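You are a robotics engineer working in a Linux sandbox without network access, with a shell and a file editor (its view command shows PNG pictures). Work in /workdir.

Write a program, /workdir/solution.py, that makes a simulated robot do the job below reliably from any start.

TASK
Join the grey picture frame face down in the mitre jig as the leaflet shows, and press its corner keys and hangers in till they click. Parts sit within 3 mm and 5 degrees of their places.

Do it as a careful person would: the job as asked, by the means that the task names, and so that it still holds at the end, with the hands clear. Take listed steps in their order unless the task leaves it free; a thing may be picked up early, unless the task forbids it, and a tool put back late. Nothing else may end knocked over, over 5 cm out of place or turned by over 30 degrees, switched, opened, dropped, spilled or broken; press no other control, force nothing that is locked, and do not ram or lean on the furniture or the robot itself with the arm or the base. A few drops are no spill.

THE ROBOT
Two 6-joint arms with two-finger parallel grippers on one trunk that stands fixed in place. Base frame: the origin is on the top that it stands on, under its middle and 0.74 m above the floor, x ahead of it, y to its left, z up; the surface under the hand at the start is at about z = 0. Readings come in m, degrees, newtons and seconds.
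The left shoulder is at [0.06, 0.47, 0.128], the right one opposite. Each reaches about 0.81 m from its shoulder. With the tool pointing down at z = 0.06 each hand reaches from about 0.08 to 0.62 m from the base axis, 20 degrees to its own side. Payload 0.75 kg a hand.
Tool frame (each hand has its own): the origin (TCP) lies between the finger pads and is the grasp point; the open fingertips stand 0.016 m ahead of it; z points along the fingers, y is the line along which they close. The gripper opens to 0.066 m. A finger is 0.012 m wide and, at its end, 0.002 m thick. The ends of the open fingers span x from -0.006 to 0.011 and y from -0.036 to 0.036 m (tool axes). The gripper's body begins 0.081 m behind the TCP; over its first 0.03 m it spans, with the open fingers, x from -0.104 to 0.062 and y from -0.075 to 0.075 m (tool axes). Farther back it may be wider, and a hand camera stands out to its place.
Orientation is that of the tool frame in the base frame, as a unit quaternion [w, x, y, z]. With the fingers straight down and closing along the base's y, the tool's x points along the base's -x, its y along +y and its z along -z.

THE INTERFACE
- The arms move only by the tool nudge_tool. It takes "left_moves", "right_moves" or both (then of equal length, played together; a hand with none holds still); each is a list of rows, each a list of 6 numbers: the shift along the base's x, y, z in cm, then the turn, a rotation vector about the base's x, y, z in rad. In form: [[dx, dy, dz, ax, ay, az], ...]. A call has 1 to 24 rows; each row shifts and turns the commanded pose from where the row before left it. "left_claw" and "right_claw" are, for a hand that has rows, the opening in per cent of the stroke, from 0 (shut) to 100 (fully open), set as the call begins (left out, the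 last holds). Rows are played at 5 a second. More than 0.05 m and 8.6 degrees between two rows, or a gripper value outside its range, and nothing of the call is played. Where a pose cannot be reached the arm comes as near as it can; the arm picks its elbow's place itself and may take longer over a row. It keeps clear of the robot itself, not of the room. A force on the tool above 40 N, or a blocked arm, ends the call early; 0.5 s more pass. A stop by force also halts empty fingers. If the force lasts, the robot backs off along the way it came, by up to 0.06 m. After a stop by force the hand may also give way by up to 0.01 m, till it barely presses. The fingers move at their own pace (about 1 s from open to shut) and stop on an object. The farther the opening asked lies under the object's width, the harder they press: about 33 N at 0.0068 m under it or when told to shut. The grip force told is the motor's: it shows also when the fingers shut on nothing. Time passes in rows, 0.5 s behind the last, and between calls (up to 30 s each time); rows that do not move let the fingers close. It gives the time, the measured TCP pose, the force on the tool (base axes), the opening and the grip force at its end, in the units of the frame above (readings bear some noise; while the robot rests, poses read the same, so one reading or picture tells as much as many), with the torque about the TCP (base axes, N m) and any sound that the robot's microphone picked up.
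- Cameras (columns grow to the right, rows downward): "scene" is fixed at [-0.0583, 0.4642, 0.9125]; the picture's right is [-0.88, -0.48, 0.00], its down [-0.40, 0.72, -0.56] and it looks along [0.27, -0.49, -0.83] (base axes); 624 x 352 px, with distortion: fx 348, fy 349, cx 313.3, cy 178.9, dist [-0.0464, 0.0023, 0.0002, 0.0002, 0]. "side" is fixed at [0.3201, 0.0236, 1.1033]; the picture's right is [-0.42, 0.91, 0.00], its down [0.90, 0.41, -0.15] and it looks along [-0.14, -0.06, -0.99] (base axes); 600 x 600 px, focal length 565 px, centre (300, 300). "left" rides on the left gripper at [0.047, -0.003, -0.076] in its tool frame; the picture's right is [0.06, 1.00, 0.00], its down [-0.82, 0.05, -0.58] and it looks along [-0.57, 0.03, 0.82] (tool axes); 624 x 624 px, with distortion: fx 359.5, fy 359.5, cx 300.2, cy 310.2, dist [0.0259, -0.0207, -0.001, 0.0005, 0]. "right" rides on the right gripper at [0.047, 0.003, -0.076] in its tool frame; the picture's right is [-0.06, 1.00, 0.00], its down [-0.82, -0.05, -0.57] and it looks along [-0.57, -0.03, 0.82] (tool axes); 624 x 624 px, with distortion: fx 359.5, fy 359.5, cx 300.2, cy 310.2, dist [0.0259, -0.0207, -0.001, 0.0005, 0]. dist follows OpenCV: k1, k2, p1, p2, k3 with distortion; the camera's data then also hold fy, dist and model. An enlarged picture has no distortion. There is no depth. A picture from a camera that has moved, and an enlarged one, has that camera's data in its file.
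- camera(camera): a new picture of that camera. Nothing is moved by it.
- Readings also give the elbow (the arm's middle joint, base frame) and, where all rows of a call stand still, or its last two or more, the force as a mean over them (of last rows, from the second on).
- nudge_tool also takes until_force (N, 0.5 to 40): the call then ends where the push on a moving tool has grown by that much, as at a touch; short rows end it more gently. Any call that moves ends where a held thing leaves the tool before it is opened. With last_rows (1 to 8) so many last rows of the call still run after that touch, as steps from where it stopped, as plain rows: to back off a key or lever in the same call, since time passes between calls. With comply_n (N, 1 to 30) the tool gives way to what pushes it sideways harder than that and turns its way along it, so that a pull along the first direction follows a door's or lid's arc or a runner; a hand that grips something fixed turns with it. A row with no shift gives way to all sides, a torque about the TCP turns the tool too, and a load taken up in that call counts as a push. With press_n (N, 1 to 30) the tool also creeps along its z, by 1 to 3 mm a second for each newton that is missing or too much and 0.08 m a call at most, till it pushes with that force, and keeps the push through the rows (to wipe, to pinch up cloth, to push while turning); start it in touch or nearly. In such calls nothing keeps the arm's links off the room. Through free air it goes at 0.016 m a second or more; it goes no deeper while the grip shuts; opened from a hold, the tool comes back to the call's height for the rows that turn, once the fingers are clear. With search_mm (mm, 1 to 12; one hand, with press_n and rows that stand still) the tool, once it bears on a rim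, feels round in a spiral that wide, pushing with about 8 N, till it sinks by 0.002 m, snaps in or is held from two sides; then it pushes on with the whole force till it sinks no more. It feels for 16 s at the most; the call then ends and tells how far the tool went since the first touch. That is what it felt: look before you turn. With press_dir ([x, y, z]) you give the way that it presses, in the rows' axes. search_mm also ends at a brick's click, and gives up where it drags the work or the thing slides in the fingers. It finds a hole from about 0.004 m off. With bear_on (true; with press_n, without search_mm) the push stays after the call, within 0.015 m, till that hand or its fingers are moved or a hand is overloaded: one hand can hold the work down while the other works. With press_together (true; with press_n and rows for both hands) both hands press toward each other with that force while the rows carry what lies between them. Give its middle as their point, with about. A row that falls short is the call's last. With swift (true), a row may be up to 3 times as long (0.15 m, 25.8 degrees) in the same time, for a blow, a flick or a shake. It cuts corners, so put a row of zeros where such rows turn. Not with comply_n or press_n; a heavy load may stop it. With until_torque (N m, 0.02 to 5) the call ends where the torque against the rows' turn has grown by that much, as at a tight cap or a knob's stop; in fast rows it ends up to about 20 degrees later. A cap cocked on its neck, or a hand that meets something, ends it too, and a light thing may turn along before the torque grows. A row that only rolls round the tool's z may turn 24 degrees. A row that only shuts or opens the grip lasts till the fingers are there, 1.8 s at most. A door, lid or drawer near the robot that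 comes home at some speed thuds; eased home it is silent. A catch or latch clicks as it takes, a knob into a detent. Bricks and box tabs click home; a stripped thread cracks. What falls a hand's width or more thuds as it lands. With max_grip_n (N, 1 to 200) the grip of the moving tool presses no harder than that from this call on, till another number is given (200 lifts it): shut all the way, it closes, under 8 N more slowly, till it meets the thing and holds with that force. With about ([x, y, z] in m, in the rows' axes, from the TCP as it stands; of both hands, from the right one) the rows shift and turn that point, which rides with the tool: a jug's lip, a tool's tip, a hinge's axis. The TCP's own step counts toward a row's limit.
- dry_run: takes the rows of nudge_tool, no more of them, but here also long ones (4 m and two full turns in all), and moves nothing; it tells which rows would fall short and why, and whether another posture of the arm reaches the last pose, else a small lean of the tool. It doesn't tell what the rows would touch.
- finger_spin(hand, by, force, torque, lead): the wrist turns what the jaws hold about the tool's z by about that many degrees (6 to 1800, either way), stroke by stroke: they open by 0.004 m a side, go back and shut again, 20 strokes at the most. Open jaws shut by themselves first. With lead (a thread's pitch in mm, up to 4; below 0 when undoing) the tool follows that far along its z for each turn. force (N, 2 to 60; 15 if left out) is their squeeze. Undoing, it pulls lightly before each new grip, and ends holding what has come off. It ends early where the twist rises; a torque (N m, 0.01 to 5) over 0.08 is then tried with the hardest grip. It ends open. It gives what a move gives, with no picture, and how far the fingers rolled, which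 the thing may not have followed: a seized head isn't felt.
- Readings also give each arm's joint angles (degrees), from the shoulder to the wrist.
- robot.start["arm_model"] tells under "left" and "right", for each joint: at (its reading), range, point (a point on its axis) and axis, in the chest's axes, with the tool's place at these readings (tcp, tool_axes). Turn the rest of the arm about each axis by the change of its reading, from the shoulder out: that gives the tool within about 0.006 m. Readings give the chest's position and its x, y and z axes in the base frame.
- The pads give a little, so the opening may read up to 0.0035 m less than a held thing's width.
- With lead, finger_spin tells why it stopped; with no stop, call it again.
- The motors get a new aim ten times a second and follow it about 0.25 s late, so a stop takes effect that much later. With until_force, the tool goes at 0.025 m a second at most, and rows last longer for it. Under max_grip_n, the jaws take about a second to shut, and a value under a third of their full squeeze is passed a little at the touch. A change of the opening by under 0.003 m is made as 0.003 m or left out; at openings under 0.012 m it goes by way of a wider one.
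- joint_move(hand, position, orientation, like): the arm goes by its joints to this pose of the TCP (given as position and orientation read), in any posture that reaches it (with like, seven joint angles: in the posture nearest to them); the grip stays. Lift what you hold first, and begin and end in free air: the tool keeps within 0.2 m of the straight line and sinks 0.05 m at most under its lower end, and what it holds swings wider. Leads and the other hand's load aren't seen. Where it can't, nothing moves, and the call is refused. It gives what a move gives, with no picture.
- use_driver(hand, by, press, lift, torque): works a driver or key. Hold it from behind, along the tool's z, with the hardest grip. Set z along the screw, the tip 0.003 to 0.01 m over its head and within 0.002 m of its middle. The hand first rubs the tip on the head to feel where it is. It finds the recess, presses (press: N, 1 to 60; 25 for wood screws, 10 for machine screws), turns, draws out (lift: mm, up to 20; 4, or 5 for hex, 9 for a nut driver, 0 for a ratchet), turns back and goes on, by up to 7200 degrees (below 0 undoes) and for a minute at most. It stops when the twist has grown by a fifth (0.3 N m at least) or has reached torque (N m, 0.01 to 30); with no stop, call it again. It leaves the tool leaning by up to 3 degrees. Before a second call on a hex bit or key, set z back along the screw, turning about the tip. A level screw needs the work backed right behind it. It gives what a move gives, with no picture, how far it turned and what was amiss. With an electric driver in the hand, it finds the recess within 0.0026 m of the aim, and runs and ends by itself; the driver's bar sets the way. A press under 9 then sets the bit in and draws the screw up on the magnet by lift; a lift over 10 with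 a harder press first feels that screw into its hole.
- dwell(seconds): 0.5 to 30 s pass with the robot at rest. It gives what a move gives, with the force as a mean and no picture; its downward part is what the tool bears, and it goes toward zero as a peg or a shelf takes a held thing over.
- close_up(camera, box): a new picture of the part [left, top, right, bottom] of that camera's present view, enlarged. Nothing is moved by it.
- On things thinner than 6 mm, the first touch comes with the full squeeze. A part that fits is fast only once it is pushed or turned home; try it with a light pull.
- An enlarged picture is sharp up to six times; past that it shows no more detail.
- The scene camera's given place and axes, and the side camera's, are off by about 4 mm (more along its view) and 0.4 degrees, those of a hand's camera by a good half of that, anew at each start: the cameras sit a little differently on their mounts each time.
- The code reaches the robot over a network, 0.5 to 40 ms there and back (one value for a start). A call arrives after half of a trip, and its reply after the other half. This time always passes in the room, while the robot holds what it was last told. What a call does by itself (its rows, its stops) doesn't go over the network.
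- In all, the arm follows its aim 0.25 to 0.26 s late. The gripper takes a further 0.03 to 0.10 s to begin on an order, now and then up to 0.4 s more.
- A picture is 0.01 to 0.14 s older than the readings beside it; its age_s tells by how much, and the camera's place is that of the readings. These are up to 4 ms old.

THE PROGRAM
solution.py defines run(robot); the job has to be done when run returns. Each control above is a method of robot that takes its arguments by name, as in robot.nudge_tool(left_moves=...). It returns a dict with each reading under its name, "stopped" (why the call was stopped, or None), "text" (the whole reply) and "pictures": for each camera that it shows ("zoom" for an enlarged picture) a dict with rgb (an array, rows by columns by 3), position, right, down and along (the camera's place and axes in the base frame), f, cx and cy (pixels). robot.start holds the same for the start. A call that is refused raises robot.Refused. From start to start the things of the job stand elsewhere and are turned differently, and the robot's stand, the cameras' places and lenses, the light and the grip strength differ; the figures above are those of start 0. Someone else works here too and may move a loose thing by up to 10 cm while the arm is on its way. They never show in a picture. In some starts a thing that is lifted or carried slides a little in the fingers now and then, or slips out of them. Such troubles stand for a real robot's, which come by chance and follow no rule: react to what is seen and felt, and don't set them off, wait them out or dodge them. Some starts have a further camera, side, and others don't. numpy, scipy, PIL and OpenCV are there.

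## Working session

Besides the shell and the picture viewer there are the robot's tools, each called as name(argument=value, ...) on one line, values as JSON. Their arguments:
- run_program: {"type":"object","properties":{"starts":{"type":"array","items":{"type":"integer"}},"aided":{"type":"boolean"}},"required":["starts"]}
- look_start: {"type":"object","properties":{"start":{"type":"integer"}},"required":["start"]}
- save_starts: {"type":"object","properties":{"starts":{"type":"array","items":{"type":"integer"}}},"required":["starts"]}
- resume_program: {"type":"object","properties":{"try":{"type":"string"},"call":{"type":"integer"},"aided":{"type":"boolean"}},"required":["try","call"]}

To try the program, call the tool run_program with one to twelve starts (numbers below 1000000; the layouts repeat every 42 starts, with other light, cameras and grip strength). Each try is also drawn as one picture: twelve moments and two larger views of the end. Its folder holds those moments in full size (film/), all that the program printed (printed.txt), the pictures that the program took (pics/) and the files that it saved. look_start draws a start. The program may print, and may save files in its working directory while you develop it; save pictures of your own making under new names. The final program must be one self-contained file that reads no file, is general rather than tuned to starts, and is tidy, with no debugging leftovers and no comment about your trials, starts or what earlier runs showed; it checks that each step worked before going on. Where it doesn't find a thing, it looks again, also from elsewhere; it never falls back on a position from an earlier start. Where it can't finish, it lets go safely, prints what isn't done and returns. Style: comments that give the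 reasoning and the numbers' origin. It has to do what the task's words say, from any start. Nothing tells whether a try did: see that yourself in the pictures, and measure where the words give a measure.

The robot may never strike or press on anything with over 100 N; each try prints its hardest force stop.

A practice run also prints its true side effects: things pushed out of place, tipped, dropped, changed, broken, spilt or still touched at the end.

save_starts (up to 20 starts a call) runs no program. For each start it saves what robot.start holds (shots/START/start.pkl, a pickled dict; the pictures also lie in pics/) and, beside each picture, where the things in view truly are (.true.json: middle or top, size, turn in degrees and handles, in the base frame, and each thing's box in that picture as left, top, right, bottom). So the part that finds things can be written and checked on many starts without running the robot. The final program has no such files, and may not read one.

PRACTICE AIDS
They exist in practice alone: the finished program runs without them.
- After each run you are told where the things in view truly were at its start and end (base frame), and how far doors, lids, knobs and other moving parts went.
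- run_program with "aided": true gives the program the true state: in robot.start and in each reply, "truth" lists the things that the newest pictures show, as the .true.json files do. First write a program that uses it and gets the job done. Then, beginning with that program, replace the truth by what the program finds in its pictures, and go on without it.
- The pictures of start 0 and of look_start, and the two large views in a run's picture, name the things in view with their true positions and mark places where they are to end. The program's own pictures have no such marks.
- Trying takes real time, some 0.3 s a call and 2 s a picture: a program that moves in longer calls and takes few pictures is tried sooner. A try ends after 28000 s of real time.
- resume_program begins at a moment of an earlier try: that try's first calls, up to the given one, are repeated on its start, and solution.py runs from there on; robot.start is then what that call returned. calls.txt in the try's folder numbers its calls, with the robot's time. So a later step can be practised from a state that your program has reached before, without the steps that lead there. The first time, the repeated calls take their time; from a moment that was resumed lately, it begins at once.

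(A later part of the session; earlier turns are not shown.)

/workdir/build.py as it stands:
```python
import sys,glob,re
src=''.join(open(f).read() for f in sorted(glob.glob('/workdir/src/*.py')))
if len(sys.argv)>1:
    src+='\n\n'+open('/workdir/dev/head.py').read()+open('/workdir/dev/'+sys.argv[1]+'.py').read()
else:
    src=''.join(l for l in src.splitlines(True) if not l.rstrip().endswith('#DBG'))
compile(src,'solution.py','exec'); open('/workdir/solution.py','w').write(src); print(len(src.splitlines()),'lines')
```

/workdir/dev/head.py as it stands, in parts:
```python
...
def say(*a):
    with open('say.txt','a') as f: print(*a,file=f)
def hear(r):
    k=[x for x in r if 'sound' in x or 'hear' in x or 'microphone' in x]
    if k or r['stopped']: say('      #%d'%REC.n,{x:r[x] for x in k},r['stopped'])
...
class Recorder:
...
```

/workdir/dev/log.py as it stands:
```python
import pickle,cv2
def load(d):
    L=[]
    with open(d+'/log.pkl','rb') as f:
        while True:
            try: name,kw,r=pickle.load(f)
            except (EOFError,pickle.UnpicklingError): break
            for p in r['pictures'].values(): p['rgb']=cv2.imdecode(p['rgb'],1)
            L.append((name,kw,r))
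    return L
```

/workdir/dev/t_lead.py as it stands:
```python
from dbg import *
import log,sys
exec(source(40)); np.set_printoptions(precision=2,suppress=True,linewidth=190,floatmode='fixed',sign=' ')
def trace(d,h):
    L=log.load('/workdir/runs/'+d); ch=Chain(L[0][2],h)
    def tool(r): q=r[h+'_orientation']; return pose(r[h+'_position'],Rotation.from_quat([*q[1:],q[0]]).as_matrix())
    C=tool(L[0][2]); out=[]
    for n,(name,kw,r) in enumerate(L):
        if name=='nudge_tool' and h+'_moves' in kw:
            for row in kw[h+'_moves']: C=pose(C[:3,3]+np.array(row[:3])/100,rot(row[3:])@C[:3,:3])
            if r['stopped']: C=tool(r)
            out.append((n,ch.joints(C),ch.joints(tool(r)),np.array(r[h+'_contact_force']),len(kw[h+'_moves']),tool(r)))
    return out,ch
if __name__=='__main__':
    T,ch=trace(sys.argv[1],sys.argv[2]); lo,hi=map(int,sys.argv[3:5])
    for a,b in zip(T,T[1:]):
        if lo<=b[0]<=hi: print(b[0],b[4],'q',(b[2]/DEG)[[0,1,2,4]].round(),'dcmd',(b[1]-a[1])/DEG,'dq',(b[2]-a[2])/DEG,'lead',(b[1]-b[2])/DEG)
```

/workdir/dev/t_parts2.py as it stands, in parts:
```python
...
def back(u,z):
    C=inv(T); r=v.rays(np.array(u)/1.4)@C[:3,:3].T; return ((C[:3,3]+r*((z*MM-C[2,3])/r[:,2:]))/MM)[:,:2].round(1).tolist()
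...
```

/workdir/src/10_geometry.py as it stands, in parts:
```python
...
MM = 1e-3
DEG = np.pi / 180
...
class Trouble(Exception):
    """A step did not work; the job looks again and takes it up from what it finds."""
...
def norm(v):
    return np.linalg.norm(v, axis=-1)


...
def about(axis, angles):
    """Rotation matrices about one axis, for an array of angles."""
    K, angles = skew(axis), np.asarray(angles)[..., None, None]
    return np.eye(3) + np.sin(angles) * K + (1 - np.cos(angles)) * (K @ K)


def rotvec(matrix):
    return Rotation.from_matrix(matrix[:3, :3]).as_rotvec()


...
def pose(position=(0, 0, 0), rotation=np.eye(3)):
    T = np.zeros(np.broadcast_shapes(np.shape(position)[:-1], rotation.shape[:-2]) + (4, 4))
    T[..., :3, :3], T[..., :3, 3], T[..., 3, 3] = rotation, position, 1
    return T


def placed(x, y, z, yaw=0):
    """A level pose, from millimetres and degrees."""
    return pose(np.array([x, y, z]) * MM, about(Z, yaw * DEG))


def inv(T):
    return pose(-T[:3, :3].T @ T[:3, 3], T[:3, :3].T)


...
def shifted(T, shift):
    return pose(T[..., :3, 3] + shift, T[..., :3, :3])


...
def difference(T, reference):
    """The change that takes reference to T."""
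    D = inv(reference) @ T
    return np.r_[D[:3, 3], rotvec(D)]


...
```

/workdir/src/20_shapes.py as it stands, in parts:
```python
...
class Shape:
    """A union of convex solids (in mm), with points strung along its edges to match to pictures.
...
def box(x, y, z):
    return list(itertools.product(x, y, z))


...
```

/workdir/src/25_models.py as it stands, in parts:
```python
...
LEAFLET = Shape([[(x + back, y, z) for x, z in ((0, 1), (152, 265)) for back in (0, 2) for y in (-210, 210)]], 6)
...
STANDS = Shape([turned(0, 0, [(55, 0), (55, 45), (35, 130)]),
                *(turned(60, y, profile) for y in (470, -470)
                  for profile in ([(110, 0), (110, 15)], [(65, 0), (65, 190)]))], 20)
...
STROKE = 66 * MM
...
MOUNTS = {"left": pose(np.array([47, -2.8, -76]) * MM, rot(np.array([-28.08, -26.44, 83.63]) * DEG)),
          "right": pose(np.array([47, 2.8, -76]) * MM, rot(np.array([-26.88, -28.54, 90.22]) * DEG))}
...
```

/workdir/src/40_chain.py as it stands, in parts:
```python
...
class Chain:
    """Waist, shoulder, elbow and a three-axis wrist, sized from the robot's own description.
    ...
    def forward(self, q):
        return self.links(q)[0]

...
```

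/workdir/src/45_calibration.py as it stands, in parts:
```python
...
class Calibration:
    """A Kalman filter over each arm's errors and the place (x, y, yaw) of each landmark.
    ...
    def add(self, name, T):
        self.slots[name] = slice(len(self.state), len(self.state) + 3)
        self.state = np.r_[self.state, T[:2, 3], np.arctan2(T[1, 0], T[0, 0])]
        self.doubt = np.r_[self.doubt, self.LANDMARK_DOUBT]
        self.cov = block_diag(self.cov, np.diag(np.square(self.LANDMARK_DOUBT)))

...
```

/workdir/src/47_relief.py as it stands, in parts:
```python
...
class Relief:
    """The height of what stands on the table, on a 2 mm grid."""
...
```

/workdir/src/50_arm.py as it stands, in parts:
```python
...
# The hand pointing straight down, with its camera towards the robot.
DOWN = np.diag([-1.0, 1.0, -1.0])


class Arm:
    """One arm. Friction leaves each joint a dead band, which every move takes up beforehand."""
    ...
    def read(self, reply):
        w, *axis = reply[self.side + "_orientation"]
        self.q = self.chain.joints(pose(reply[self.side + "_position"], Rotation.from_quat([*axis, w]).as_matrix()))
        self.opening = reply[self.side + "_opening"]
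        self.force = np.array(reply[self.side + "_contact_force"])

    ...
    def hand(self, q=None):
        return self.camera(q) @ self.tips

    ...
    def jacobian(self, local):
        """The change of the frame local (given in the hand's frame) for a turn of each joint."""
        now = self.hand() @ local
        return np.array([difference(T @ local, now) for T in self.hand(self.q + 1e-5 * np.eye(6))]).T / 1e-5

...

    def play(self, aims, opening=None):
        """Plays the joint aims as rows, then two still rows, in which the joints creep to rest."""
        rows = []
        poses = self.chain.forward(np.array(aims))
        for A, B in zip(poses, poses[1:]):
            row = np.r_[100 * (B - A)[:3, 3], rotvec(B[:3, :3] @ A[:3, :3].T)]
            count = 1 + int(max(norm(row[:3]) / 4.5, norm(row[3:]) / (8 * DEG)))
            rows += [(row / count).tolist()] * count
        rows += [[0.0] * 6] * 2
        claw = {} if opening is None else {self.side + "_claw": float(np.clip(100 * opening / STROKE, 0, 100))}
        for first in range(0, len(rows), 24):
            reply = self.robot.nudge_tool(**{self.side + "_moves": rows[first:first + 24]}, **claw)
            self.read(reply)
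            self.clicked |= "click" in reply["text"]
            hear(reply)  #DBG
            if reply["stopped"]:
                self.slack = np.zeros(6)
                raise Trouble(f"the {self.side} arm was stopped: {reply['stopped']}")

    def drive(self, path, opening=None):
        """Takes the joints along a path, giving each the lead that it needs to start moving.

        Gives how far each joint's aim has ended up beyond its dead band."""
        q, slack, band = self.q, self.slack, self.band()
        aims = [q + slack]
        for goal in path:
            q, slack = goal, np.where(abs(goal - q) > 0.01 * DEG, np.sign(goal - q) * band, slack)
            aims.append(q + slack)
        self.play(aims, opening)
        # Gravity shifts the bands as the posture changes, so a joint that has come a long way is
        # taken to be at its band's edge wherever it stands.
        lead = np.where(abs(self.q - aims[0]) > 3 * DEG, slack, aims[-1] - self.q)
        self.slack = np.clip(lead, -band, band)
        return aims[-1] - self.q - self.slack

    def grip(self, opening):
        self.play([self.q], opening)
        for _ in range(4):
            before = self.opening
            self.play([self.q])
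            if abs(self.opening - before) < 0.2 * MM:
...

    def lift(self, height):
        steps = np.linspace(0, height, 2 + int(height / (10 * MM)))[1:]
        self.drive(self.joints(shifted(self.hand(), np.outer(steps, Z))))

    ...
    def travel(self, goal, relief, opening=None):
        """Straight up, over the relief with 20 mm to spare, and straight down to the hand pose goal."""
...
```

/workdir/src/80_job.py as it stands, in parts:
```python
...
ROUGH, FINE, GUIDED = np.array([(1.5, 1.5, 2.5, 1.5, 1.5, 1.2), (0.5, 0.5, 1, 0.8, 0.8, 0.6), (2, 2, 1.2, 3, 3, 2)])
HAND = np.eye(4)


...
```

View /workdir/dev/m.png

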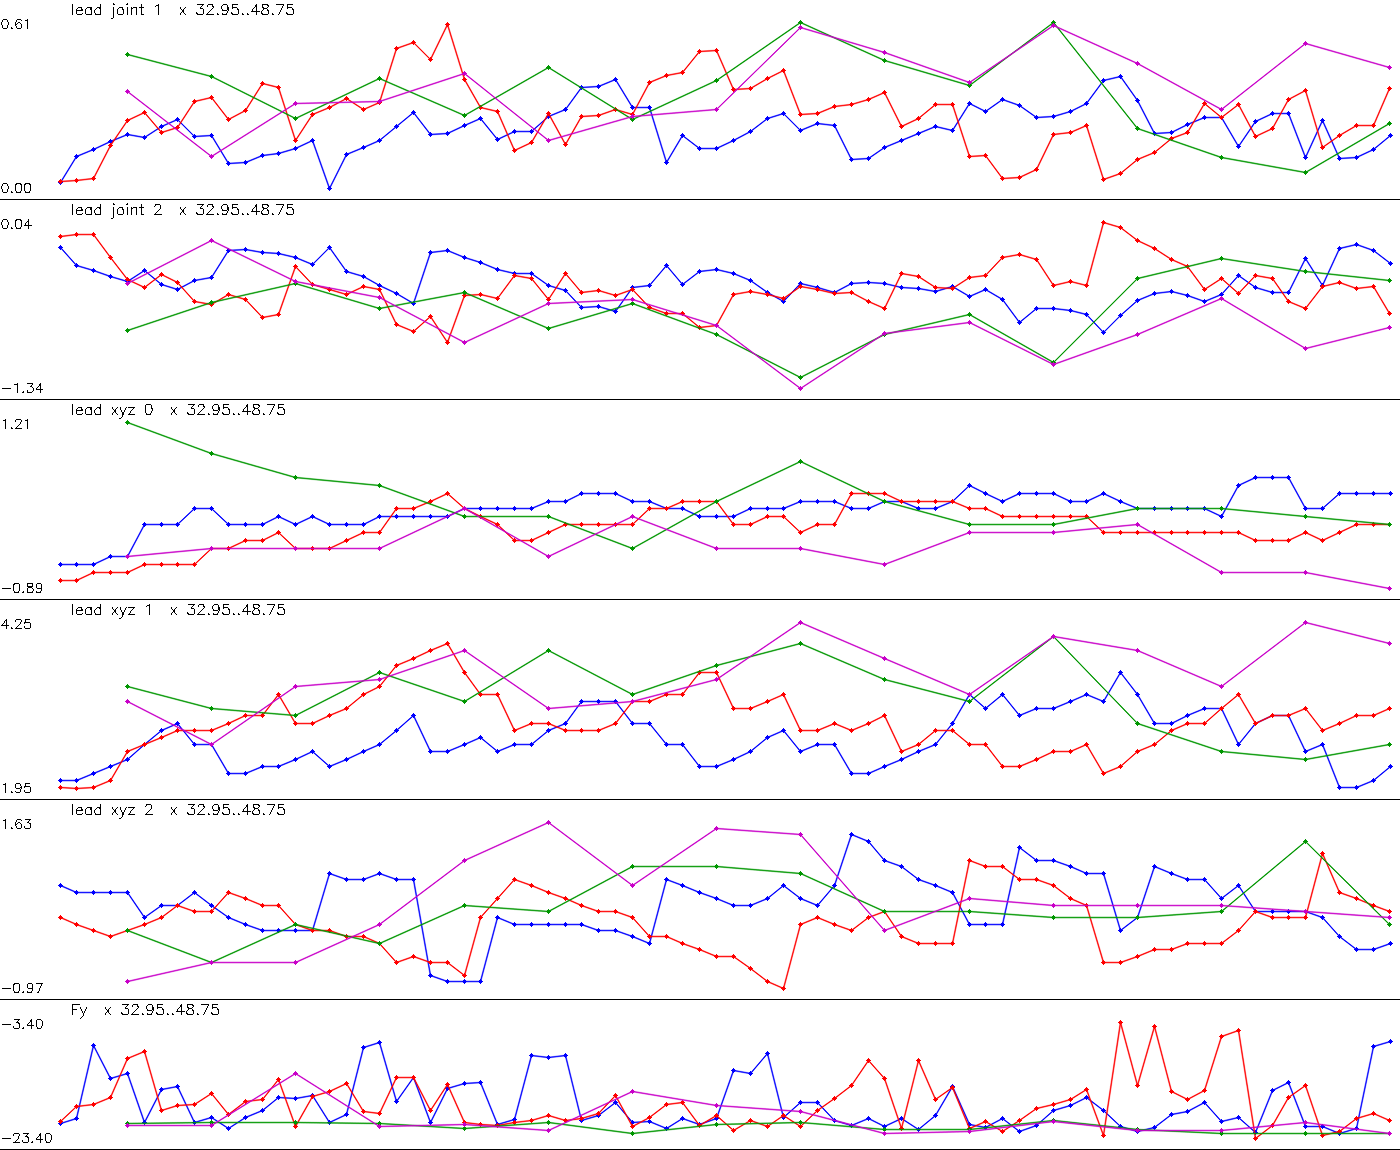

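```bash
cd /workdir && cp -r src /tmp/src_013 && python - <<'E'
import re
s=open('src/50_arm.py').read()
a=s.index('    def play(self'); b=s.index('    def lift(self')
new='''    def play(self, aims, opening=None):
        """Plays the joint aims as rows."""
        rows = []
        poses = self.chain.forward(np.array(aims))
        for A, B in zip(poses, poses[1:]):
            row = np.r_[100 * (B - A)[:3, 3], rotvec(B[:3, :3] @ A[:3, :3].T)].round(6)
            count = 1 + int(max(norm(row[:3]) / 4.5, norm(row[3:]) / (8 * DEG)))
            rows += [(row / count).tolist()] * count
        claw = {} if opening is None else {self.side + "_claw": float(np.clip(100 * opening / STROKE, 0, 100))}
        for first in range(0, len(rows), 24):
            reply = self.robot.nudge_tool(**{self.side + "_moves": rows[first:first + 24]}, **claw)
            self.read(reply)
            self.clicked |= "click" in reply["text"]
            hear(reply)  #DBG
            if reply["stopped"]:
                self.slack = np.zeros(6)
                raise Trouble(f"the {self.side} arm was stopped: {reply['stopped']}")

    def drive(self, path, opening=None):
        """Takes the joints along a path, each with the lead that gets it over its dead band. At the end
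        the leads are taken back, so that nothing creeps on. Gives how far the bands seem to have shifted."""
        start, band, lead = self.q, self.band(), np.zeros(6)
        aims = [start + self.slack]
        for last, goal in zip([start, *path], path):
            lead = np.where(abs(goal - last) > 0.01 * DEG, np.sign(goal - last) * band, lead)
            aims.append(goal + lead)
        self.play(aims + [aims[-1]] * self.HOLD + [path[-1] + self.KEEP * lead], opening)
        # Gravity shifts a band as the posture changes; after a short move half of a miss is chance.
        miss = path[-1] - self.q
        shift = miss * np.where(abs(self.q - start) > 3 * DEG, 1, self.GAIN) * (lead != 0)
        self.slack = miss - shift + self.KEEP * lead
        say('      drive', *['%.3f' % v for v in np.r_[start, path[-1] - start, lead, miss] / DEG])  #DBG
        return shift

    HOLD, KEEP, GAIN = 2, 0.0, 0.5

    def grip(self, opening):
        self.play([self.q] * 3, opening)
        for _ in range(4):
            before = self.opening
            self.play([self.q] * 3)
            if abs(self.opening - before) < 0.2 * MM:
                break

    def settle(self, local, goal, tolerance, tries=8):
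        """Brings the frame local (in the hand's frame) to goal, within six tolerances (mm, degrees).

        Each aim is some 0.5 mm off by chance, and a joint that is left in its dead band doesn't feel that,
        so each step uses those joints which promise the least error. If the aim runs 12 mm (15 N) ahead of the
        hand, something is in the way and the push is taken back. Gives the error that is left."""
        scale, pushed = np.r_[[MM] * 3, [DEG] * 3], np.zeros(6)
        for attempt in range(tries + 1):
            error = difference(goal, self.hand() @ local) / scale
            J = self.jacobian(local) / scale[:, None]
            say('      settle', attempt, error, '%.1f' % norm(J[:3] @ pushed), self.force)  #DBG
            if norm(J[:3] @ pushed) > 12:
                self.play(self.q - np.outer([0, 0.5, 1], pushed))
                break
            if (abs(error) < tolerance).all() or attempt == tries:
                break
            chance = np.c_[np.linalg.inv(self.jacobian(HAND))[:, :3] * 0.5 * MM, np.diag(0.12 * self.band())]
            J, wanted = J / np.c_[tolerance] * self.SUBSETS[:, None], error / tolerance
            steps = np.linalg.pinv(J) @ wanted * self.SUBSETS
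            cost = norm((J @ steps[..., None])[..., 0] - wanted) ** 2 + ((J @ chance) ** 2).sum((1, 2))
            pushed += self.drive([self.q + steps[cost.argmin()]])
        return error

'''
s=s[:a]+new+s[b:]
s=s.replace('''DOWN = np.diag([-1.0, 1.0, -1.0])
''','''DOWN = np.diag([-1.0, 1.0, -1.0])
HAND = np.eye(4)
''')
open('src/50_arm.py','w').write(s)
j=open('src/80_job.py').read().replace('HAND = np.eye(4)\n','')
open('src/80_job.py','w').write(j)
E
cat > dev/e_settle.py <<'E'
np.set_printoptions(precision=2,suppress=True,linewidth=190)
def run(robot):
    robot=Recorder(robot)
    cal=Calibration({s:Chain(robot.start,s) for s in MOUNTS}); arms={s:Arm(robot,s,cal) for s in MOUNTS}
    blind=Relief([(STANDS,np.eye(4)),(Shape([box((0,700),(-800,800),(0,50))],500),np.eye(4)),*[(LEAFLET,placed(420,y,0)) for y in(-200,0,200)]])
    def park(a): a.travel(pose((0.27,0.5*np.sign(a.chain.shoulder[1]),0.2),DOWN),blind)
    rng=np.random.default_rng(1)
    park(arms['left'])
    for side in ('right','left'):
        a=arms[side]; s=np.sign(a.chain.shoulder[1])
        for p in ((0.25,0.25*s,0.09),(0.22,0.03*s,0.09),(0.25,-0.06*s,0.09)):
            for hold,keep in ((2,0),(2,0.5),(4,0)):
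                Arm.HOLD,Arm.KEEP=hold,keep
                a.travel(pose(np.add(p,(0.04,0.04*s,0.05)),about(Z,-0.8*s)@DOWN),blind,0.02)
                G=pose(p,about(Z,-1.0*s)@DOWN)
                a.travel(shifted(G,0.02*Z),blind,0.02)
                say('case',side,p,hold,keep)
                for k in range(3):
                    a.settle(HAND,shifted(G,np.r_[rng.normal(0,1.5,2),10-8*k]*MM),np.array((0.5,0.5,1.5,1,1,1)),6)
        park(a)
E
python build.py e_settle
```

```text
1588 lines
```

run_program(starts=[0,1,2], aided=true)

```text
start 0: the program ran to its end; ended at 411 s after 260 calls; force stops 0; side effects: none; picture: runs/015_start0/film.png
truly, at the start (base frame, m): plain long moulding middle [0.298, 0.246, 0.016], turned -4.0 degrees; plain short moulding middle [0.306, 0.365, 0.016], turned -4.0 degrees; drilled long moulding middle [0.302, 0.306, 0.016], turned -4.0 degrees; drilled short moulding middle [0.293, 0.186, 0.016], turned -4.0 degrees; corner key middle [0.242, -0.395, 0.015], turned 167.0 degrees; corner key middle [0.445, -0.232, 0.009], turned -101.0 degrees; corner key middle [0.3, -0.234, 0.017], turned 79.0 degrees; corner key middle [0.407, -0.399, 0.012], turned 143.0 degrees; bridge hanger middle [0.109, -0.221, 0.005], turned -110.0 degrees; bridge hanger middle [0.324, -0.394, 0.011], turned 27.0 degrees; mitre jig middle [0.29, -0.03, 0.014], turned -90.0 degrees; lantern plinth middle [0.577, -0.508, 0.012], turned -77.0 degrees; fittings board middle [0.31, -0.31, 0.009], turned -90.0 degrees; joining leaflet middle [0.585, -0.044, 0.133], turned -90.0 degrees; moulding board middle [0.3, 0.276, 0.003], turned -94.0 degrees
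truly, at the end (base frame, m): plain long moulding middle [0.298, 0.246, 0.016], turned -4.0 degrees; plain short moulding middle [0.306, 0.365, 0.016], turned -4.0 degrees; drilled long moulding middle [0.302, 0.306, 0.016], turned -4.0 degrees; drilled short moulding middle [0.293, 0.186, 0.016], turned -4.0 degrees; corner key middle [0.242, -0.395, 0.015], turned 167.0 degrees; corner key middle [0.445, -0.232, 0.009], turned -101.0 degrees; corner key middle [0.3, -0.234, 0.017], turned 79.0 degrees; corner key middle [0.407, -0.399, 0.012], turned 143.0 degrees; bridge hanger middle [0.109, -0.221, 0.005], turned -110.0 degrees; bridge hanger middle [0.324, -0.394, 0.011], turned 27.0 degrees; fittings board middle [0.31, -0.31, 0.009], turned -90.0 degrees; moulding board middle [0.3, 0.276, 0.003], turned -94.0 degrees; lantern plinth middle [0.577, -0.508, 0.012], turned -77.0 degrees

start 1: the program ran to its end; ended at 381 s after 239 calls; force stops 0; side effects: none; picture: runs/015_start1/film.png
truly, at the start (base frame, m): plain long moulding middle [0.315, 0.367, 0.016], turned 6.0 degrees; plain short moulding middle [0.361, 0.503, 0.016], turned -159.0 degrees; drilled long moulding middle [0.309, 0.427, 0.016], turned 6.0 degrees; drilled short moulding middle [0.321, 0.307, 0.016], turned 6.0 degrees; corner key middle [0.27, -0.334, 0.009], turned 106.0 degrees; corner key middle [0.181, -0.123, 0.012], turned -108.0 degrees; corner key middle [0.255, -0.227, 0.017], turned 180.0 degrees; corner key middle [0.36, -0.331, 0.009], turned 140.0 degrees; bridge hanger middle [0.349, -0.21, 0.011], turned 103.0 degrees; bridge hanger middle [0.427, -0.314, 0.007], turned 83.0 degrees; fittings board middle [0.31, -0.21, 0.009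], turned -90.0 degrees; mitre jig middle [0.29, 0.07, 0.014], turned -90.0 degrees; moulding board middle [0.312, 0.397, 0.003], turned -84.0 degrees; joining leaflet middle [0.563, 0.024, 0.133], turned -87.0 degrees; lantern plinth middle [0.564, -0.382, 0.012], turned -64.0 degrees
truly, at the end (base frame, m): plain long moulding middle [0.315, 0.367, 0.016], turned 6.0 degrees; plain short moulding middle [0.361, 0.503, 0.016], turned -159.0 degrees; drilled long moulding middle [0.309, 0.427, 0.016], turned 6.0 degrees; drilled short moulding middle [0.321, 0.307, 0.016], turned 6.0 degrees; corner key middle [0.27, -0.334, 0.009], turned 106.0 degrees; corner key middle [0.181, -0.123, 0.012], turned -108.0 degrees; corner key middle [0.255, -0.227, 0.017], turned 180.0 degrees; corner key middle [0.36, -0.331, 0.009], turned 140.0 degrees; bridge hanger middle [0.349, -0.21, 0.011], turned 103.0 degrees; bridge hanger middle [0.427, -0.314, 0.007], turned 83.0 degrees; moulding board middle [0.312, 0.397, 0.003], turned -84.0 degrees; fittings board middle [0.31, -0.21, 0.009], turned -90.0 degrees; lantern plinth middle [0.564, -0.382, 0.012], turned -64.0 degrees

start 2: the program ran to its end; ended at 366 s after 231 calls; force stops 0; side effects: none; picture: runs/015_start2/film.png
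truly, at the start (base frame, m): plain long moulding middle [0.32, 0.345, 0.016], turned 0.0 degrees; plain short moulding middle [0.33, 0.5, 0.016], turned 151.0 degrees; drilled long moulding middle [0.32, 0.405, 0.016], turned 0.0 degrees; drilled short moulding middle [0.371, 0.262, 0.016], turned -4.0 degrees; corner key middle [0.221, -0.328, 0.009], turned 179.0 degrees; corner key middle [0.235, -0.243, 0.017], turned -86.0 degrees; corner key middle [0.308, -0.143, 0.017], turned -86.0 degrees; corner key middle [0.387, -0.269, 0.018], turned 130.0 degrees; bridge hanger middle [0.423, -0.128, 0.009], turned -16.0 degrees; bridge hanger middle [0.376, -0.197, 0.011], turned 18.0 degrees; fittings board middle [0.305, -0.201, 0.009], turned -86.0 degrees; moulding board middle [0.32, 0.375, 0.003], turned -90.0 degrees; mitre jig middle [0.29, 0.07, 0.014], turned -90.0 degrees; joining leaflet middle [0.581, 0.072, 0.133], turned -89.0 degrees; lantern plinth middle [0.562, -0.404, 0.012], turned -101.0 degrees
truly, at the end (base frame, m): plain long moulding middle [0.32, 0.345, 0.016], turned 0.0 degrees; plain short moulding middle [0.33, 0.5, 0.016], turned 151.0 degrees; drilled long moulding middle [0.32, 0.405, 0.016], turned 0.0 degrees; drilled short moulding middle [0.371, 0.262, 0.016], turned -4.0 degrees; corner key middle [0.221, -0.328, 0.009], turned 179.0 degrees; corner key middle [0.235, -0.243, 0.017], turned -86.0 degrees; corner key middle [0.308, -0.143, 0.017], turned -86.0 degrees; corner key middle [0.387, -0.269, 0.018], turned 130.0 degrees; bridge hanger middle [0.423, -0.128, 0.009], turned -16.0 degrees; bridge hanger middle [0.376, -0.197, 0.011], turned 18.0 degrees; moulding board middle [0.32, 0.375, 0.003], turned -90.0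 degrees; lantern plinth middle [0.562, -0.404, 0.012], turned -101.0 degrees; fittings board middle [0.305, -0.201, 0.009], turned -86.0 degrees
```

```bash
cd /workdir/dev && cat > t_settle.py <<'E'
import numpy as np,re,sys,collections
np.set_printoptions(precision=2,suppress=True,linewidth=190,floatmode='fixed',sign=' ')
R=[];S=collections.defaultdict(list)
for d in sys.argv[1:]:
    case=None
    for l in open('/workdir/runs/%s/say.txt'%d):
        w=l.split()
        if w[0]=='case': case=(w[1],l[l.index('('):l.index(')')].split(',')[1].strip().lstrip('-'),w[-2],w[-1])
        elif w[0]=='drive' and case: R.append((d,case,np.array(w[1:],float).reshape(4,6)))
        elif w[0]=='settle':
            e=np.array(l[l.index('[')+1:l.index(']')].split(),float); k=int(w[1])
            if k==0: S[case].append([])
            S[case][-1].append(e)
for key in (lambda c:c[2:],lambda c:c[1]):
  G=collections.defaultdict(list)
  for c,v in S.items(): G[key(c)]+=v
  for c,v in G.items():
    print(c,'n',len(v),'tries %.2f'%np.mean([len(x)-1 for x in v]),'rms first',np.sqrt(np.mean([x[1]**2 for x in v if len(x)>1],0)),'later',np.sqrt(np.mean([e**2 for x in v for e in x[2:]],0)))
print('band error (miss along direction) for steps>0.3deg, small moves')
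for d in sys.argv[1:]:
  for side in ('right','left'):
    A=np.array([r[2] for r in R if r[0]==d and r[1][0]==side]); out=[]
    for j in range(6):
        m=(abs(A[:,1]).max(1)<6)&(abs(A[:,1,j])>0.15); s=np.sign(A[m,2,j]); x=A[m,3,j]*s
        out.append('%5.2f/%.2f(%d)'%((x[s>0].mean()+x[s<0].mean())/2 if (s>0).any() and (s<0).any() else np.nan,x.std(),m.sum()))
    print(d,side,*out)
A=np.array([r[2] for r in R])
print('unmoved joints drift rms',[round(float(np.sqrt((A[A[:,2,j]==0,3,j]**2).mean())),3) for j in range(6)])
E
python t_settle.py 015_start0 015_start1 015_start2
```

```text
('2', '0') n 54 tries 3.59 rms first [ 1.04  0.76  2.90  0.43  0.40  0.22] later [ 0.84  0.72  2.46  0.43  0.38  0.15]
('2', '0.5') n 54 tries 4.07 rms first [ 1.16  0.62  3.16  0.47  0.39  0.20] later [ 1.03  0.72  2.74  0.47  0.40  0.17]
('4', '0') n 54 tries 3.57 rms first [ 1.37  0.70  2.16  0.50  0.39  0.15] later [ 0.81  0.77  2.78  0.48  0.45  0.12]
np.float64(-0.25 n 27 tries 3.19 rms first [ 0.94  0.83  0.92  0.45  0.36  0.20] later [ 0.86  0.77  0.98  0.50  0.51  0.16]
np.float64(-0.03 n 27 tries 3.22 rms first [ 1.13  0.67  1.41  0.46  0.39  0.16] later [ 0.72  0.83  1.24  0.53  0.39  0.14]
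np.float64(0.06 n 27 tries 5.19 rms first [ 1.62  0.67  4.11  0.50  0.47  0.15] later [ 1.11  0.76  3.54  0.48  0.39  0.14]
np.float64(0.25 n 27 tries 2.33 rms first [ 0.97  0.66  0.92  0.51  0.23  0.20] later [ 0.54  0.56  0.71  0.42  0.38  0.14]
np.float64(0.03 n 27 tries 3.63 rms first [ 1.51  0.75  1.94  0.42  0.51  0.20] later [ 0.80  0.49  0.99  0.39  0.45  0.14]
np.float64(-0.06 n 27 tries 4.93 rms first [ 0.80  0.55  4.66  0.47  0.32  0.22] later [ 0.96  0.83  3.78  0.44  0.37  0.17]
band error (miss along direction) for steps>0.3deg, small moves
015_start0 right  0.26/0.13(7)  0.00/0.37(66) -0.13/0.73(48) -0.07/0.17(70) -0.14/0.45(74) -0.07/0.21(36)
015_start0 left  0.09/0.13(8)  0.08/0.27(65) -0.32/0.74(56) -0.06/0.16(68) -0.12/0.41(83) -0.06/0.24(46)
015_start1 right -0.01/0.14(4) -0.01/0.24(48) -0.36/0.73(41) -0.03/0.17(51) -0.15/0.41(76) -0.10/0.19(44)
015_start1 left   nan/0.00(1)  0.07/0.23(47) -0.26/0.47(45) -0.02/0.15(46) -0.09/0.31(65) -0.06/0.15(29)
015_start2 right  0.18/0.06(2)  0.16/0.27(36) -0.27/0.60(46) -0.03/0.21(53) -0.17/0.40(65) -0.07/0.19(31)
015_start2 left  0.12/0.14(2)  0.07/0.26(43) -0.46/0.64(46) -0.00/0.11(50) -0.31/0.41(73) -0.12/0.17(51)
unmoved joints drift rms [0.069, 0.075, 0.314, 0.148, 0.257, 0.141]
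```

```bash
cd /workdir && cat > dev/e_noise3.py <<'E'
np.set_printoptions(precision=2,suppress=True,linewidth=190)
def run(robot):
    robot=Recorder(robot)
    cal=Calibration({s:Chain(robot.start,s) for s in MOUNTS}); arms={s:Arm(robot,s,cal) for s in MOUNTS}
    blind=Relief([(STANDS,np.eye(4)),(Shape([box((0,700),(-800,800),(0,50))],500),np.eye(4)),*[(LEAFLET,placed(420,y,0)) for y in(-200,0,200)]])
    def park(a): a.travel(pose((0.27,0.5*np.sign(a.chain.shoulder[1]),0.2),DOWN),blind)
    park(arms['left']); a=arms['right']
    a.travel(pose((0.2,0.075,0.09),DOWN),blind,0.02)
    Z0=[0.]*6
    def case(tag,f,**kw):
        Q=[];F=[]
        for k in range(20):
            r=robot.nudge_tool(right_moves=f((-1)**k),**kw); a.read(r); Q.append(a.q/DEG); F.append(a.force[1])
        Q=np.array(Q)[2:]; say(tag,'dq std',np.diff(Q,axis=0).std(0),'q std',Q.std(0),'dF std %.1f'%np.diff(F[2:]).std(),'q',Q[0])
    case('zero',lambda s:[Z0])
    for d in (0.002,0.005,0.009,0.02,0.05): case('x%.3f'%d,lambda s:[[s*d,0,0,0,0,0]])
    case('rotz',lambda s:[[0,0,0,0,0,s*0.01]])
    case('rotz small',lambda s:[[0,0,0,0,0,s*0.002]])
    case('x+zeros',lambda s:[[s*0.02,0,0,0,0,0]]+[Z0]*5)
    case('x alt',lambda s:[[0.02,0,0,0,0,0],[-0.02,0,0,0,0,0]]*3)
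    case('x tiny many',lambda s:[[s*0.002,0,0,0,0,0]]*10)
    case('x until',lambda s:[[s*0.02,0,0,0,0,0]],until_force=35)
    case('x comply',lambda s:[[s*0.02,0,0,0,0,0]],comply_n=30)
E
python build.py e_noise3
```

```text
1591 lines
```

run_program(starts=[0], aided=true)

```text
start 0: the program ran to its end; ended at 274 s after 262 calls; force stops 0; side effects: none; picture: runs/016_start0/film.png
truly, at the start (base frame, m): plain long moulding middle [0.298, 0.246, 0.016], turned -4.0 degrees; plain short moulding middle [0.306, 0.365, 0.016], turned -4.0 degrees; drilled long moulding middle [0.302, 0.306, 0.016], turned -4.0 degrees; drilled short moulding middle [0.293, 0.186, 0.016], turned -4.0 degrees; corner key middle [0.242, -0.395, 0.015], turned 167.0 degrees; corner key middle [0.445, -0.232, 0.009], turned -101.0 degrees; corner key middle [0.3, -0.234, 0.017], turned 79.0 degrees; corner key middle [0.407, -0.399, 0.012], turned 143.0 degrees; bridge hanger middle [0.109, -0.221, 0.005], turned -110.0 degrees; bridge hanger middle [0.324, -0.394, 0.011], turned 27.0 degrees; mitre jig middle [0.29, -0.03, 0.014], turned -90.0 degrees; lantern plinth middle [0.577, -0.508, 0.012], turned -77.0 degrees; fittings board middle [0.31, -0.31, 0.009], turned -90.0 degrees; joining leaflet middle [0.585, -0.044, 0.133], turned -90.0 degrees; moulding board middle [0.3, 0.276, 0.003], turned -94.0 degrees
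truly, at the end (base frame, m): plain long moulding middle [0.298, 0.246, 0.016], turned -4.0 degrees; plain short moulding middle [0.306, 0.365, 0.016], turned -4.0 degrees; drilled long moulding middle [0.302, 0.306, 0.016], turned -4.0 degrees; drilled short moulding middle [0.293, 0.186, 0.016], turned -4.0 degrees; corner key middle [0.242, -0.395, 0.015], turned 167.0 degrees; corner key middle [0.445, -0.232, 0.009], turned -101.0 degrees; corner key middle [0.3, -0.234, 0.017], turned 79.0 degrees; corner key middle [0.407, -0.399, 0.012], turned 143.0 degrees; bridge hanger middle [0.109, -0.221, 0.005], turned -110.0 degrees; bridge hanger middle [0.324, -0.394, 0.011], turned 27.0 degrees; mitre jig middle [0.29, -0.03, 0.014], turned -90.0 degrees; moulding board middle [0.3, 0.276, 0.003], turned -94.0 degrees; joining leaflet middle [0.585, -0.044, 0.133], turned -90.0 degrees; fittings board middle [0.31, -0.31, 0.009], turned -90.0 degrees
```

```bash
cd /workdir && grep -v drive runs/016_start0/say.txt
```

```text
zero dq std [0.00 0.01 0.02 0.00 0.01 0.00] q std [0.01 0.02 0.03 0.00 0.01 0.01] dF std 0.9 q [75.66 49.72 36.57 -0.85 95.15 75.48]
x0.002 dq std [0.00 0.04 0.08 0.01 0.06 0.00] q std [0.01 0.09 0.15 0.01 0.12 0.01] dF std 0.5 q [75.62 49.68 36.57 -0.85 95.19 75.44]
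x0.005 dq std [0.01 0.06 0.11 0.01 0.08 0.01] q std [0.01 0.06 0.09 0.02 0.07 0.00] dF std 13.0 q [75.60 49.58 36.72 -0.85 95.14 75.42]
x0.009 dq std [0.02 0.06 0.15 0.04 0.11 0.02] q std [0.02 0.05 0.17 0.04 0.13 0.02] dF std 15.7 q [75.63 49.49 36.61 -0.90 95.08 75.44]
x0.020 dq std [0.01 0.08 0.15 0.03 0.12 0.01] q std [0.01 0.07 0.12 0.02 0.08 0.01] dF std 12.8 q [75.62 49.34 36.78 -0.90 95.06 75.43]
x0.050 dq std [0.01 0.04 0.14 0.01 0.07 0.01] q std [0.02 0.05 0.27 0.03 0.13 0.02] dF std 6.9 q [75.53 49.59 36.46 -0.82 95.27 75.35]
rotz dq std [0.01 0.05 0.17 0.03 0.15 0.03] q std [0.02 0.07 0.21 0.04 0.20 0.04] dF std 15.5 q [75.55 49.49 36.35 -0.82 95.49 75.02]
rotz small dq std [0.01 0.05 0.19 0.01 0.12 0.00] q std [0.01 0.07 0.27 0.01 0.17 0.01] dF std 13.8 q [75.60 49.33 37.30 -0.90 94.56 75.20]
x+zeros dq std [0.02 0.10 0.15 0.04 0.14 0.06] q std [0.03 0.12 0.48 0.05 0.39 0.17] dF std 9.7 q [75.59 49.05 37.74 -0.87 94.28 75.18]
x alt dq std [0.02 0.11 0.45 0.05 0.28 0.02] q std [0.02 0.09 0.42 0.03 0.22 0.02] dF std 18.9 q [75.62 49.37 35.99 -0.93 95.46 75.54]
x tiny many dq std [0.00 0.01 0.03 0.00 0.01 0.00] q std [0.01 0.02 0.04 0.00 0.02 0.01] dF std 0.9 q [75.59 49.45 36.66 -0.90 95.08 75.52]
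x until dq std [0.01 0.07 0.19 0.03 0.14 0.01] q std [0.02 0.05 0.25 0.04 0.16 0.02] dF std 12.1 q [75.55 49.41 36.71 -0.90 95.07 75.48]
x comply dq std [0.00 0.04 0.08 0.01 0.06 0.00] q std [0.01 0.04 0.07 0.01 0.07 0.01] dF std 2.7 q [75.63 49.50 36.32 -1.01 95.35 75.54]
```

```bash
cd /workdir && python - <<'E'
s=open('src/50_arm.py').read()
s=s.replace('''rows[first:first + 24]}, **claw)''','''rows[first:first + 24]}, **claw, **(self.MODE if len(rows) < 8 else {}))''')
s=s.replace("    HOLD, KEEP, GAIN = 2, 0.0, 0.5\n","    HOLD, KEEP, GAIN, MODE = 2, 0.0, 0.5, {}\n")
open('src/50_arm.py','w').write(s)
s=open('dev/e_settle.py').read()
s=s.replace("for hold,keep in ((2,0),(2,0.5),(4,0)):","for hold,keep in (('c',0),('c',1),('p',1)):")
s=s.replace("Arm.HOLD,Arm.KEEP=hold,keep","Arm.HOLD,Arm.KEEP,Arm.GAIN,Arm.MODE=2-keep,keep,0.9,{}")
s=s.replace("say('case',side,p,hold,keep)","say('case',side,np.round(p,2).tolist(),hold,keep); Arm.MODE={'comply_n':30} if hold=='c' else {}")
s=s.replace("(0.25,-0.06*s,0.09)","(0.2,-0.06*s,0.06)")
s=s.replace("        park(a)","        Arm.MODE={}; park(a)")
open('dev/e_settle.py','w').write(s)
s=open('dev/t_settle.py').read()
s=s.replace("l[l.index('('):l.index(')')]","l[l.index('['):l.index(']')]")
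s=s.replace("for key in (lambda c:c[2:],lambda c:c[1]):","for key in (lambda c:c[1:],):")
open('dev/t_settle.py','w').write(s)
E
python build.py e_settle
```

```text
1588 lines
```

run_program(starts=[0,2], aided=true)

```text
start 0: the program ran to its end; ended at 337 s after 258 calls; force stops 0; side effects: none; picture: runs/017_start0/film.png
truly, at the start (base frame, m): plain long moulding middle [0.298, 0.246, 0.016], turned -4.0 degrees; plain short moulding middle [0.306, 0.365, 0.016], turned -4.0 degrees; drilled long moulding middle [0.302, 0.306, 0.016], turned -4.0 degrees; drilled short moulding middle [0.293, 0.186, 0.016], turned -4.0 degrees; corner key middle [0.242, -0.395, 0.015], turned 167.0 degrees; corner key middle [0.445, -0.232, 0.009], turned -101.0 degrees; corner key middle [0.3, -0.234, 0.017], turned 79.0 degrees; corner key middle [0.407, -0.399, 0.012], turned 143.0 degrees; bridge hanger middle [0.109, -0.221, 0.005], turned -110.0 degrees; bridge hanger middle [0.324, -0.394, 0.011], turned 27.0 degrees; mitre jig middle [0.29, -0.03, 0.014], turned -90.0 degrees; lantern plinth middle [0.577, -0.508, 0.012], turned -77.0 degrees; fittings board middle [0.31, -0.31, 0.009], turned -90.0 degrees; joining leaflet middle [0.585, -0.044, 0.133], turned -90.0 degrees; moulding board middle [0.3, 0.276, 0.003], turned -94.0 degrees
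truly, at the end (base frame, m): plain long moulding middle [0.298, 0.246, 0.016], turned -4.0 degrees; plain short moulding middle [0.306, 0.365, 0.016], turned -4.0 degrees; drilled long moulding middle [0.302, 0.306, 0.016], turned -4.0 degrees; drilled short moulding middle [0.293, 0.186, 0.016], turned -4.0 degrees; corner key middle [0.242, -0.395, 0.015], turned 167.0 degrees; corner key middle [0.445, -0.232, 0.009], turned -101.0 degrees; corner key middle [0.3, -0.234, 0.017], turned 79.0 degrees; corner key middle [0.407, -0.399, 0.012], turned 143.0 degrees; bridge hanger middle [0.109, -0.221, 0.005], turned -110.0 degrees; bridge hanger middle [0.324, -0.394, 0.011], turned 27.0 degrees; fittings board middle [0.31, -0.31, 0.009], turned -90.0 degrees; moulding board middle [0.3, 0.276, 0.003], turned -94.0 degrees; lantern plinth middle [0.577, -0.508, 0.012], turned -77.0 degrees

start 2: the program ran to its end; ended at 323 s after 246 calls; force stops 0; side effects: none; picture: runs/017_start2/film.png
truly, at the start (base frame, m): plain long moulding middle [0.32, 0.345, 0.016], turned 0.0 degrees; plain short moulding middle [0.33, 0.5, 0.016], turned 151.0 degrees; drilled long moulding middle [0.32, 0.405, 0.016], turned 0.0 degrees; drilled short moulding middle [0.371, 0.262, 0.016], turned -4.0 degrees; corner key middle [0.221, -0.328, 0.009], turned 179.0 degrees; corner key middle [0.235, -0.243, 0.017], turned -86.0 degrees; corner key middle [0.308, -0.143, 0.017], turned -86.0 degrees; corner key middle [0.387, -0.269, 0.018], turned 130.0 degrees; bridge hanger middle [0.423, -0.128, 0.009], turned -16.0 degrees; bridge hanger middle [0.376, -0.197, 0.011], turned 18.0 degrees; fittings board middle [0.305, -0.201, 0.009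], turned -86.0 degrees; moulding board middle [0.32, 0.375, 0.003], turned -90.0 degrees; mitre jig middle [0.29, 0.07, 0.014], turned -90.0 degrees; joining leaflet middle [0.581, 0.072, 0.133], turned -89.0 degrees; lantern plinth middle [0.562, -0.404, 0.012], turned -101.0 degrees
truly, at the end (base frame, m): plain long moulding middle [0.32, 0.345, 0.016], turned 0.0 degrees; plain short moulding middle [0.33, 0.5, 0.016], turned 151.0 degrees; drilled long moulding middle [0.32, 0.405, 0.016], turned 0.0 degrees; drilled short moulding middle [0.371, 0.262, 0.016], turned -4.0 degrees; corner key middle [0.221, -0.328, 0.009], turned 179.0 degrees; corner key middle [0.235, -0.243, 0.017], turned -86.0 degrees; corner key middle [0.308, -0.143, 0.017], turned -86.0 degrees; corner key middle [0.387, -0.269, 0.018], turned 130.0 degrees; bridge hanger middle [0.423, -0.128, 0.009], turned -16.0 degrees; bridge hanger middle [0.376, -0.197, 0.011], turned 18.0 degrees; moulding board middle [0.32, 0.375, 0.003], turned -90.0 degrees; fittings board middle [0.305, -0.201, 0.009], turned -86.0 degrees; lantern plinth middle [0.562, -0.404, 0.012], turned -101.0 degrees
```

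```bash
cd /workdir/dev && python t_settle.py 017_start0 017_start2; python t_lead.py 017_start0 right 4 24
```

```text
('0.25', 'c', '0') n 12 tries 2.67 rms first [ 0.49  0.57  0.45  0.46  0.22  0.27] later [ 0.63  0.68  0.54  0.38  0.35  0.22]
('0.25', 'c', '1') n 12 tries 3.17 rms first [ 0.82  0.68  0.81  0.49  0.37  0.17] later [ 0.60  0.83  0.54  0.40  0.41  0.21]
('0.25', 'p', '1') n 12 tries 3.50 rms first [ 0.69  0.47  1.02  0.39  0.39  0.22] later [ 0.87  0.73  1.01  0.36  0.41  0.21]
('0.03', 'c', '0') n 12 tries 3.00 rms first [ 1.02  0.47  0.89  0.40  0.41  0.16] later [ 0.89  0.72  0.83  0.36  0.43  0.20]
('0.03', 'c', '1') n 12 tries 4.33 rms first [ 1.08  0.94  1.63  0.67  0.40  0.20] later [ 0.78  0.69  1.09  0.71  0.40  0.20]
('0.03', 'p', '1') n 12 tries 3.67 rms first [ 1.26  0.58  0.86  0.52  0.52  0.22] later [ 1.24  0.76  1.13  0.49  0.54  0.19]
('0.06', 'c', '0') n 12 tries 4.50 rms first [ 0.94  0.56  2.81  0.53  0.34  0.14] later [ 0.87  0.46  2.00  0.44  0.40  0.15]
('0.06', 'c', '1') n 12 tries 4.75 rms first [ 1.17  0.73  1.39  0.56  0.29  0.16] later [ 1.22  0.77  1.81  0.52  0.35  0.24]
('0.06', 'p', '1') n 12 tries 4.58 rms first [ 1.54  1.05  2.71  0.47  0.30  0.22] later [ 1.35  0.92  3.33  0.43  0.36  0.24]
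band error (miss along direction) for steps>0.3deg, small moves
017_start0 right  0.19/0.11(3) -0.06/0.24(45) -0.15/0.47(26) -0.09/0.15(54) -0.08/0.27(74) -0.10/0.20(44)
017_start0 left  0.07/0.06(3)  0.04/0.19(44) -0.64/0.63(33) -0.16/0.17(76) -0.11/0.35(76) -0.18/0.19(59)
017_start2 right -0.03/0.07(4)  0.12/0.21(45) -0.28/0.53(35) -0.14/0.18(65) -0.17/0.33(84) -0.12/0.21(47)
017_start2 left   nan/0.02(2)  0.15/0.18(35) -0.32/0.48(33) -0.06/0.16(46) -0.17/0.28(69) -0.17/0.19(45)
unmoved joints drift rms [0.052, 0.06, 0.167, 0.126, 0.213, 0.158]
4 4 q [ 49.00  -8.00 121.00  67.00] dcmd [ 0.00  0.49  1.18  0.62 -2.06 -0.18] dq [ 0.09  0.19  1.52  0.81 -2.34  0.02] lead [ 0.58  0.26  0.24 -0.54 -0.51  0.65]
5 4 q [ 49.00  -8.00 121.00  67.00] dcmd [ 0.09 -0.02  0.03 -0.30 -0.22  0.02] dq [ 0.23  0.05 -0.07 -0.51  0.08  0.08] lead [ 0.43  0.20  0.35 -0.34 -0.80  0.59]
6 4 q [ 49.00  -8.00 121.00  67.00] dcmd [ 0.23  0.05 -0.08 -0.18 -0.13  0.34] dq [ 0.09 -0.12  0.01  0.03 -0.14  0.17] lead [ 0.58  0.37  0.26 -0.54 -0.80  0.76]
7 4 q [ 49.00  -8.00 121.00  67.00] dcmd [ 0.09 -0.12  0.01 -0.29  0.01  0.21] dq [ 0.12  0.00 -0.03 -0.40  0.03  0.28] lead [ 0.55  0.24  0.30 -0.44 -0.83  0.69]
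8 4 q [ 49.00  -8.00 122.00  65.00] dcmd [ 0.12  0.53  1.18 -0.69 -1.29  0.37] dq [ 0.09  0.40  1.39 -0.83 -1.51  0.44] lead [ 0.58  0.37  0.09 -0.30 -0.61  0.62]
9 4 q [ 50.00  -6.00 122.00  64.00] dcmd [ 0.08  1.51 -0.00  0.29 -1.05 -0.00] dq [ 0.14  1.53 -0.08  0.46 -1.00  0.10] lead [ 0.52  0.34  0.17 -0.47 -0.66  0.52]
10 4 q [ 50.00  -6.00 122.00  64.00] dcmd [ 0.13  0.00 -0.08 -0.34  0.01  0.10] dq [ 0.22  0.02 -0.06 -0.40  0.06 -0.17] lead [ 0.44  0.33  0.15 -0.41 -0.71  0.80]
11 4 q [ 50.00  -6.00 122.00  64.00] dcmd [ 0.21  0.02 -0.06 -0.28  0.06  0.45] dq [ 0.23 -0.06  0.03 -0.45 -0.05  0.74] lead [ 0.43  0.41  0.06 -0.24 -0.60  0.51]
12 4 q [ 49.00  -6.00 122.00  64.00] dcmd [-0.72 -0.07  0.04  1.24 -0.07 -1.29] dq [-0.67  0.02 -0.01  1.49 -0.04 -1.48] lead [ 0.38  0.31  0.11 -0.49 -0.62  0.70]
13 4 q [ 49.00  -6.00 122.00  64.00] dcmd [ 0.03  0.03 -0.01 -0.64  0.12  0.62] dq [ 0.02 -0.06  0.00 -0.79  0.45  0.78] lead [ 0.39  0.40  0.10 -0.33 -0.95  0.54]
14 4 q [ 49.00  -6.00 122.00  64.00] dcmd [ 0.02  0.09 -0.00  0.09 -0.28 -0.10] dq [-0.02  0.16 -0.07  0.06 -0.60 -0.14] lead [ 0.43  0.33  0.17 -0.30 -0.64  0.58]
15 5 q [ 38.00 -10.00 115.00  75.00] dcmd [-11.33  -5.30  -7.29   0.55  11.23   0.35] dq [-11.75  -3.68  -7.47   0.50  10.64  -0.26] lead [ 0.85 -1.29  0.34 -0.24 -0.04  1.19]
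16 5 q [ 50.00  -9.00 120.00  69.00] dcmd [12.09  3.13  5.73 -0.47 -6.19  0.15] dq [12.28  0.95  5.25 -0.24 -5.40  0.36] lead [ 0.66  0.90  0.81 -0.48 -0.82  0.98]
17 3 q [ 50.00  -8.00 121.00  67.00] dcmd [-0.16  0.81  1.01 -0.47 -2.23  0.55] dq [-0.00  0.94  0.78 -0.14 -2.04  0.46] lead [ 0.50  0.77  1.04 -0.81 -1.01  1.07]
18 3 q [ 50.00  -8.00 121.00  67.00] dcmd [-0.00 -0.93 -0.48 -0.28  0.67 -0.23] dq [-0.03  0.03 -0.01 -0.42  0.25  0.13] lead [ 0.53 -0.19  0.56 -0.68 -0.59  0.70]
19 3 q [ 50.00  -8.00 121.00  67.00] dcmd [-0.03  0.03 -0.01  0.51 -0.67 -0.22] dq [-0.00 -0.09  0.06  0.07 -0.11 -0.03] lead [ 0.50 -0.06  0.50 -0.24 -1.15  0.51]
20 3 q [ 50.00  -7.00 122.00  65.00] dcmd [-0.01  1.55  1.56 -0.68 -1.95  0.25] dq [ 0.02  0.37  1.32 -0.29 -2.33  0.00] lead [ 0.48  1.12  0.75 -0.64 -0.76  0.76]
21 3 q [ 50.00  -6.00 122.00  65.00] dcmd [ 0.01  1.56 -0.45  0.52 -0.33 -0.01] dq [-0.00  1.49 -0.04  0.10 -0.26 -0.04] lead [ 0.49  1.18  0.33 -0.22 -0.83  0.79]
22 5 q [ 38.00 -10.00 115.00  75.00] dcmd [-11.88  -6.28  -7.14   0.77  10.81  -0.85] dq [-11.49  -4.34  -6.72   0.81  10.04  -0.35] lead [ 0.10 -0.76 -0.10 -0.26 -0.06  0.29]
23 5 q [ 49.00  -8.00 120.00  69.00] dcmd [11.24  3.62  5.23 -0.43 -6.33 -0.40] dq [10.74  2.08  4.20 -0.43 -5.66 -0.54] lead [ 0.59  0.77  0.93 -0.27 -0.73  0.43]
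24 3 q [ 49.00  -8.00 121.00  67.00] dcmd [-0.16  0.19  1.61  1.12 -2.14 -0.23] dq [ 0.08  0.11  1.49  0.85 -1.78 -0.04] lead [ 0.35  0.85  1.05 -0.00 -1.10  0.24]
```

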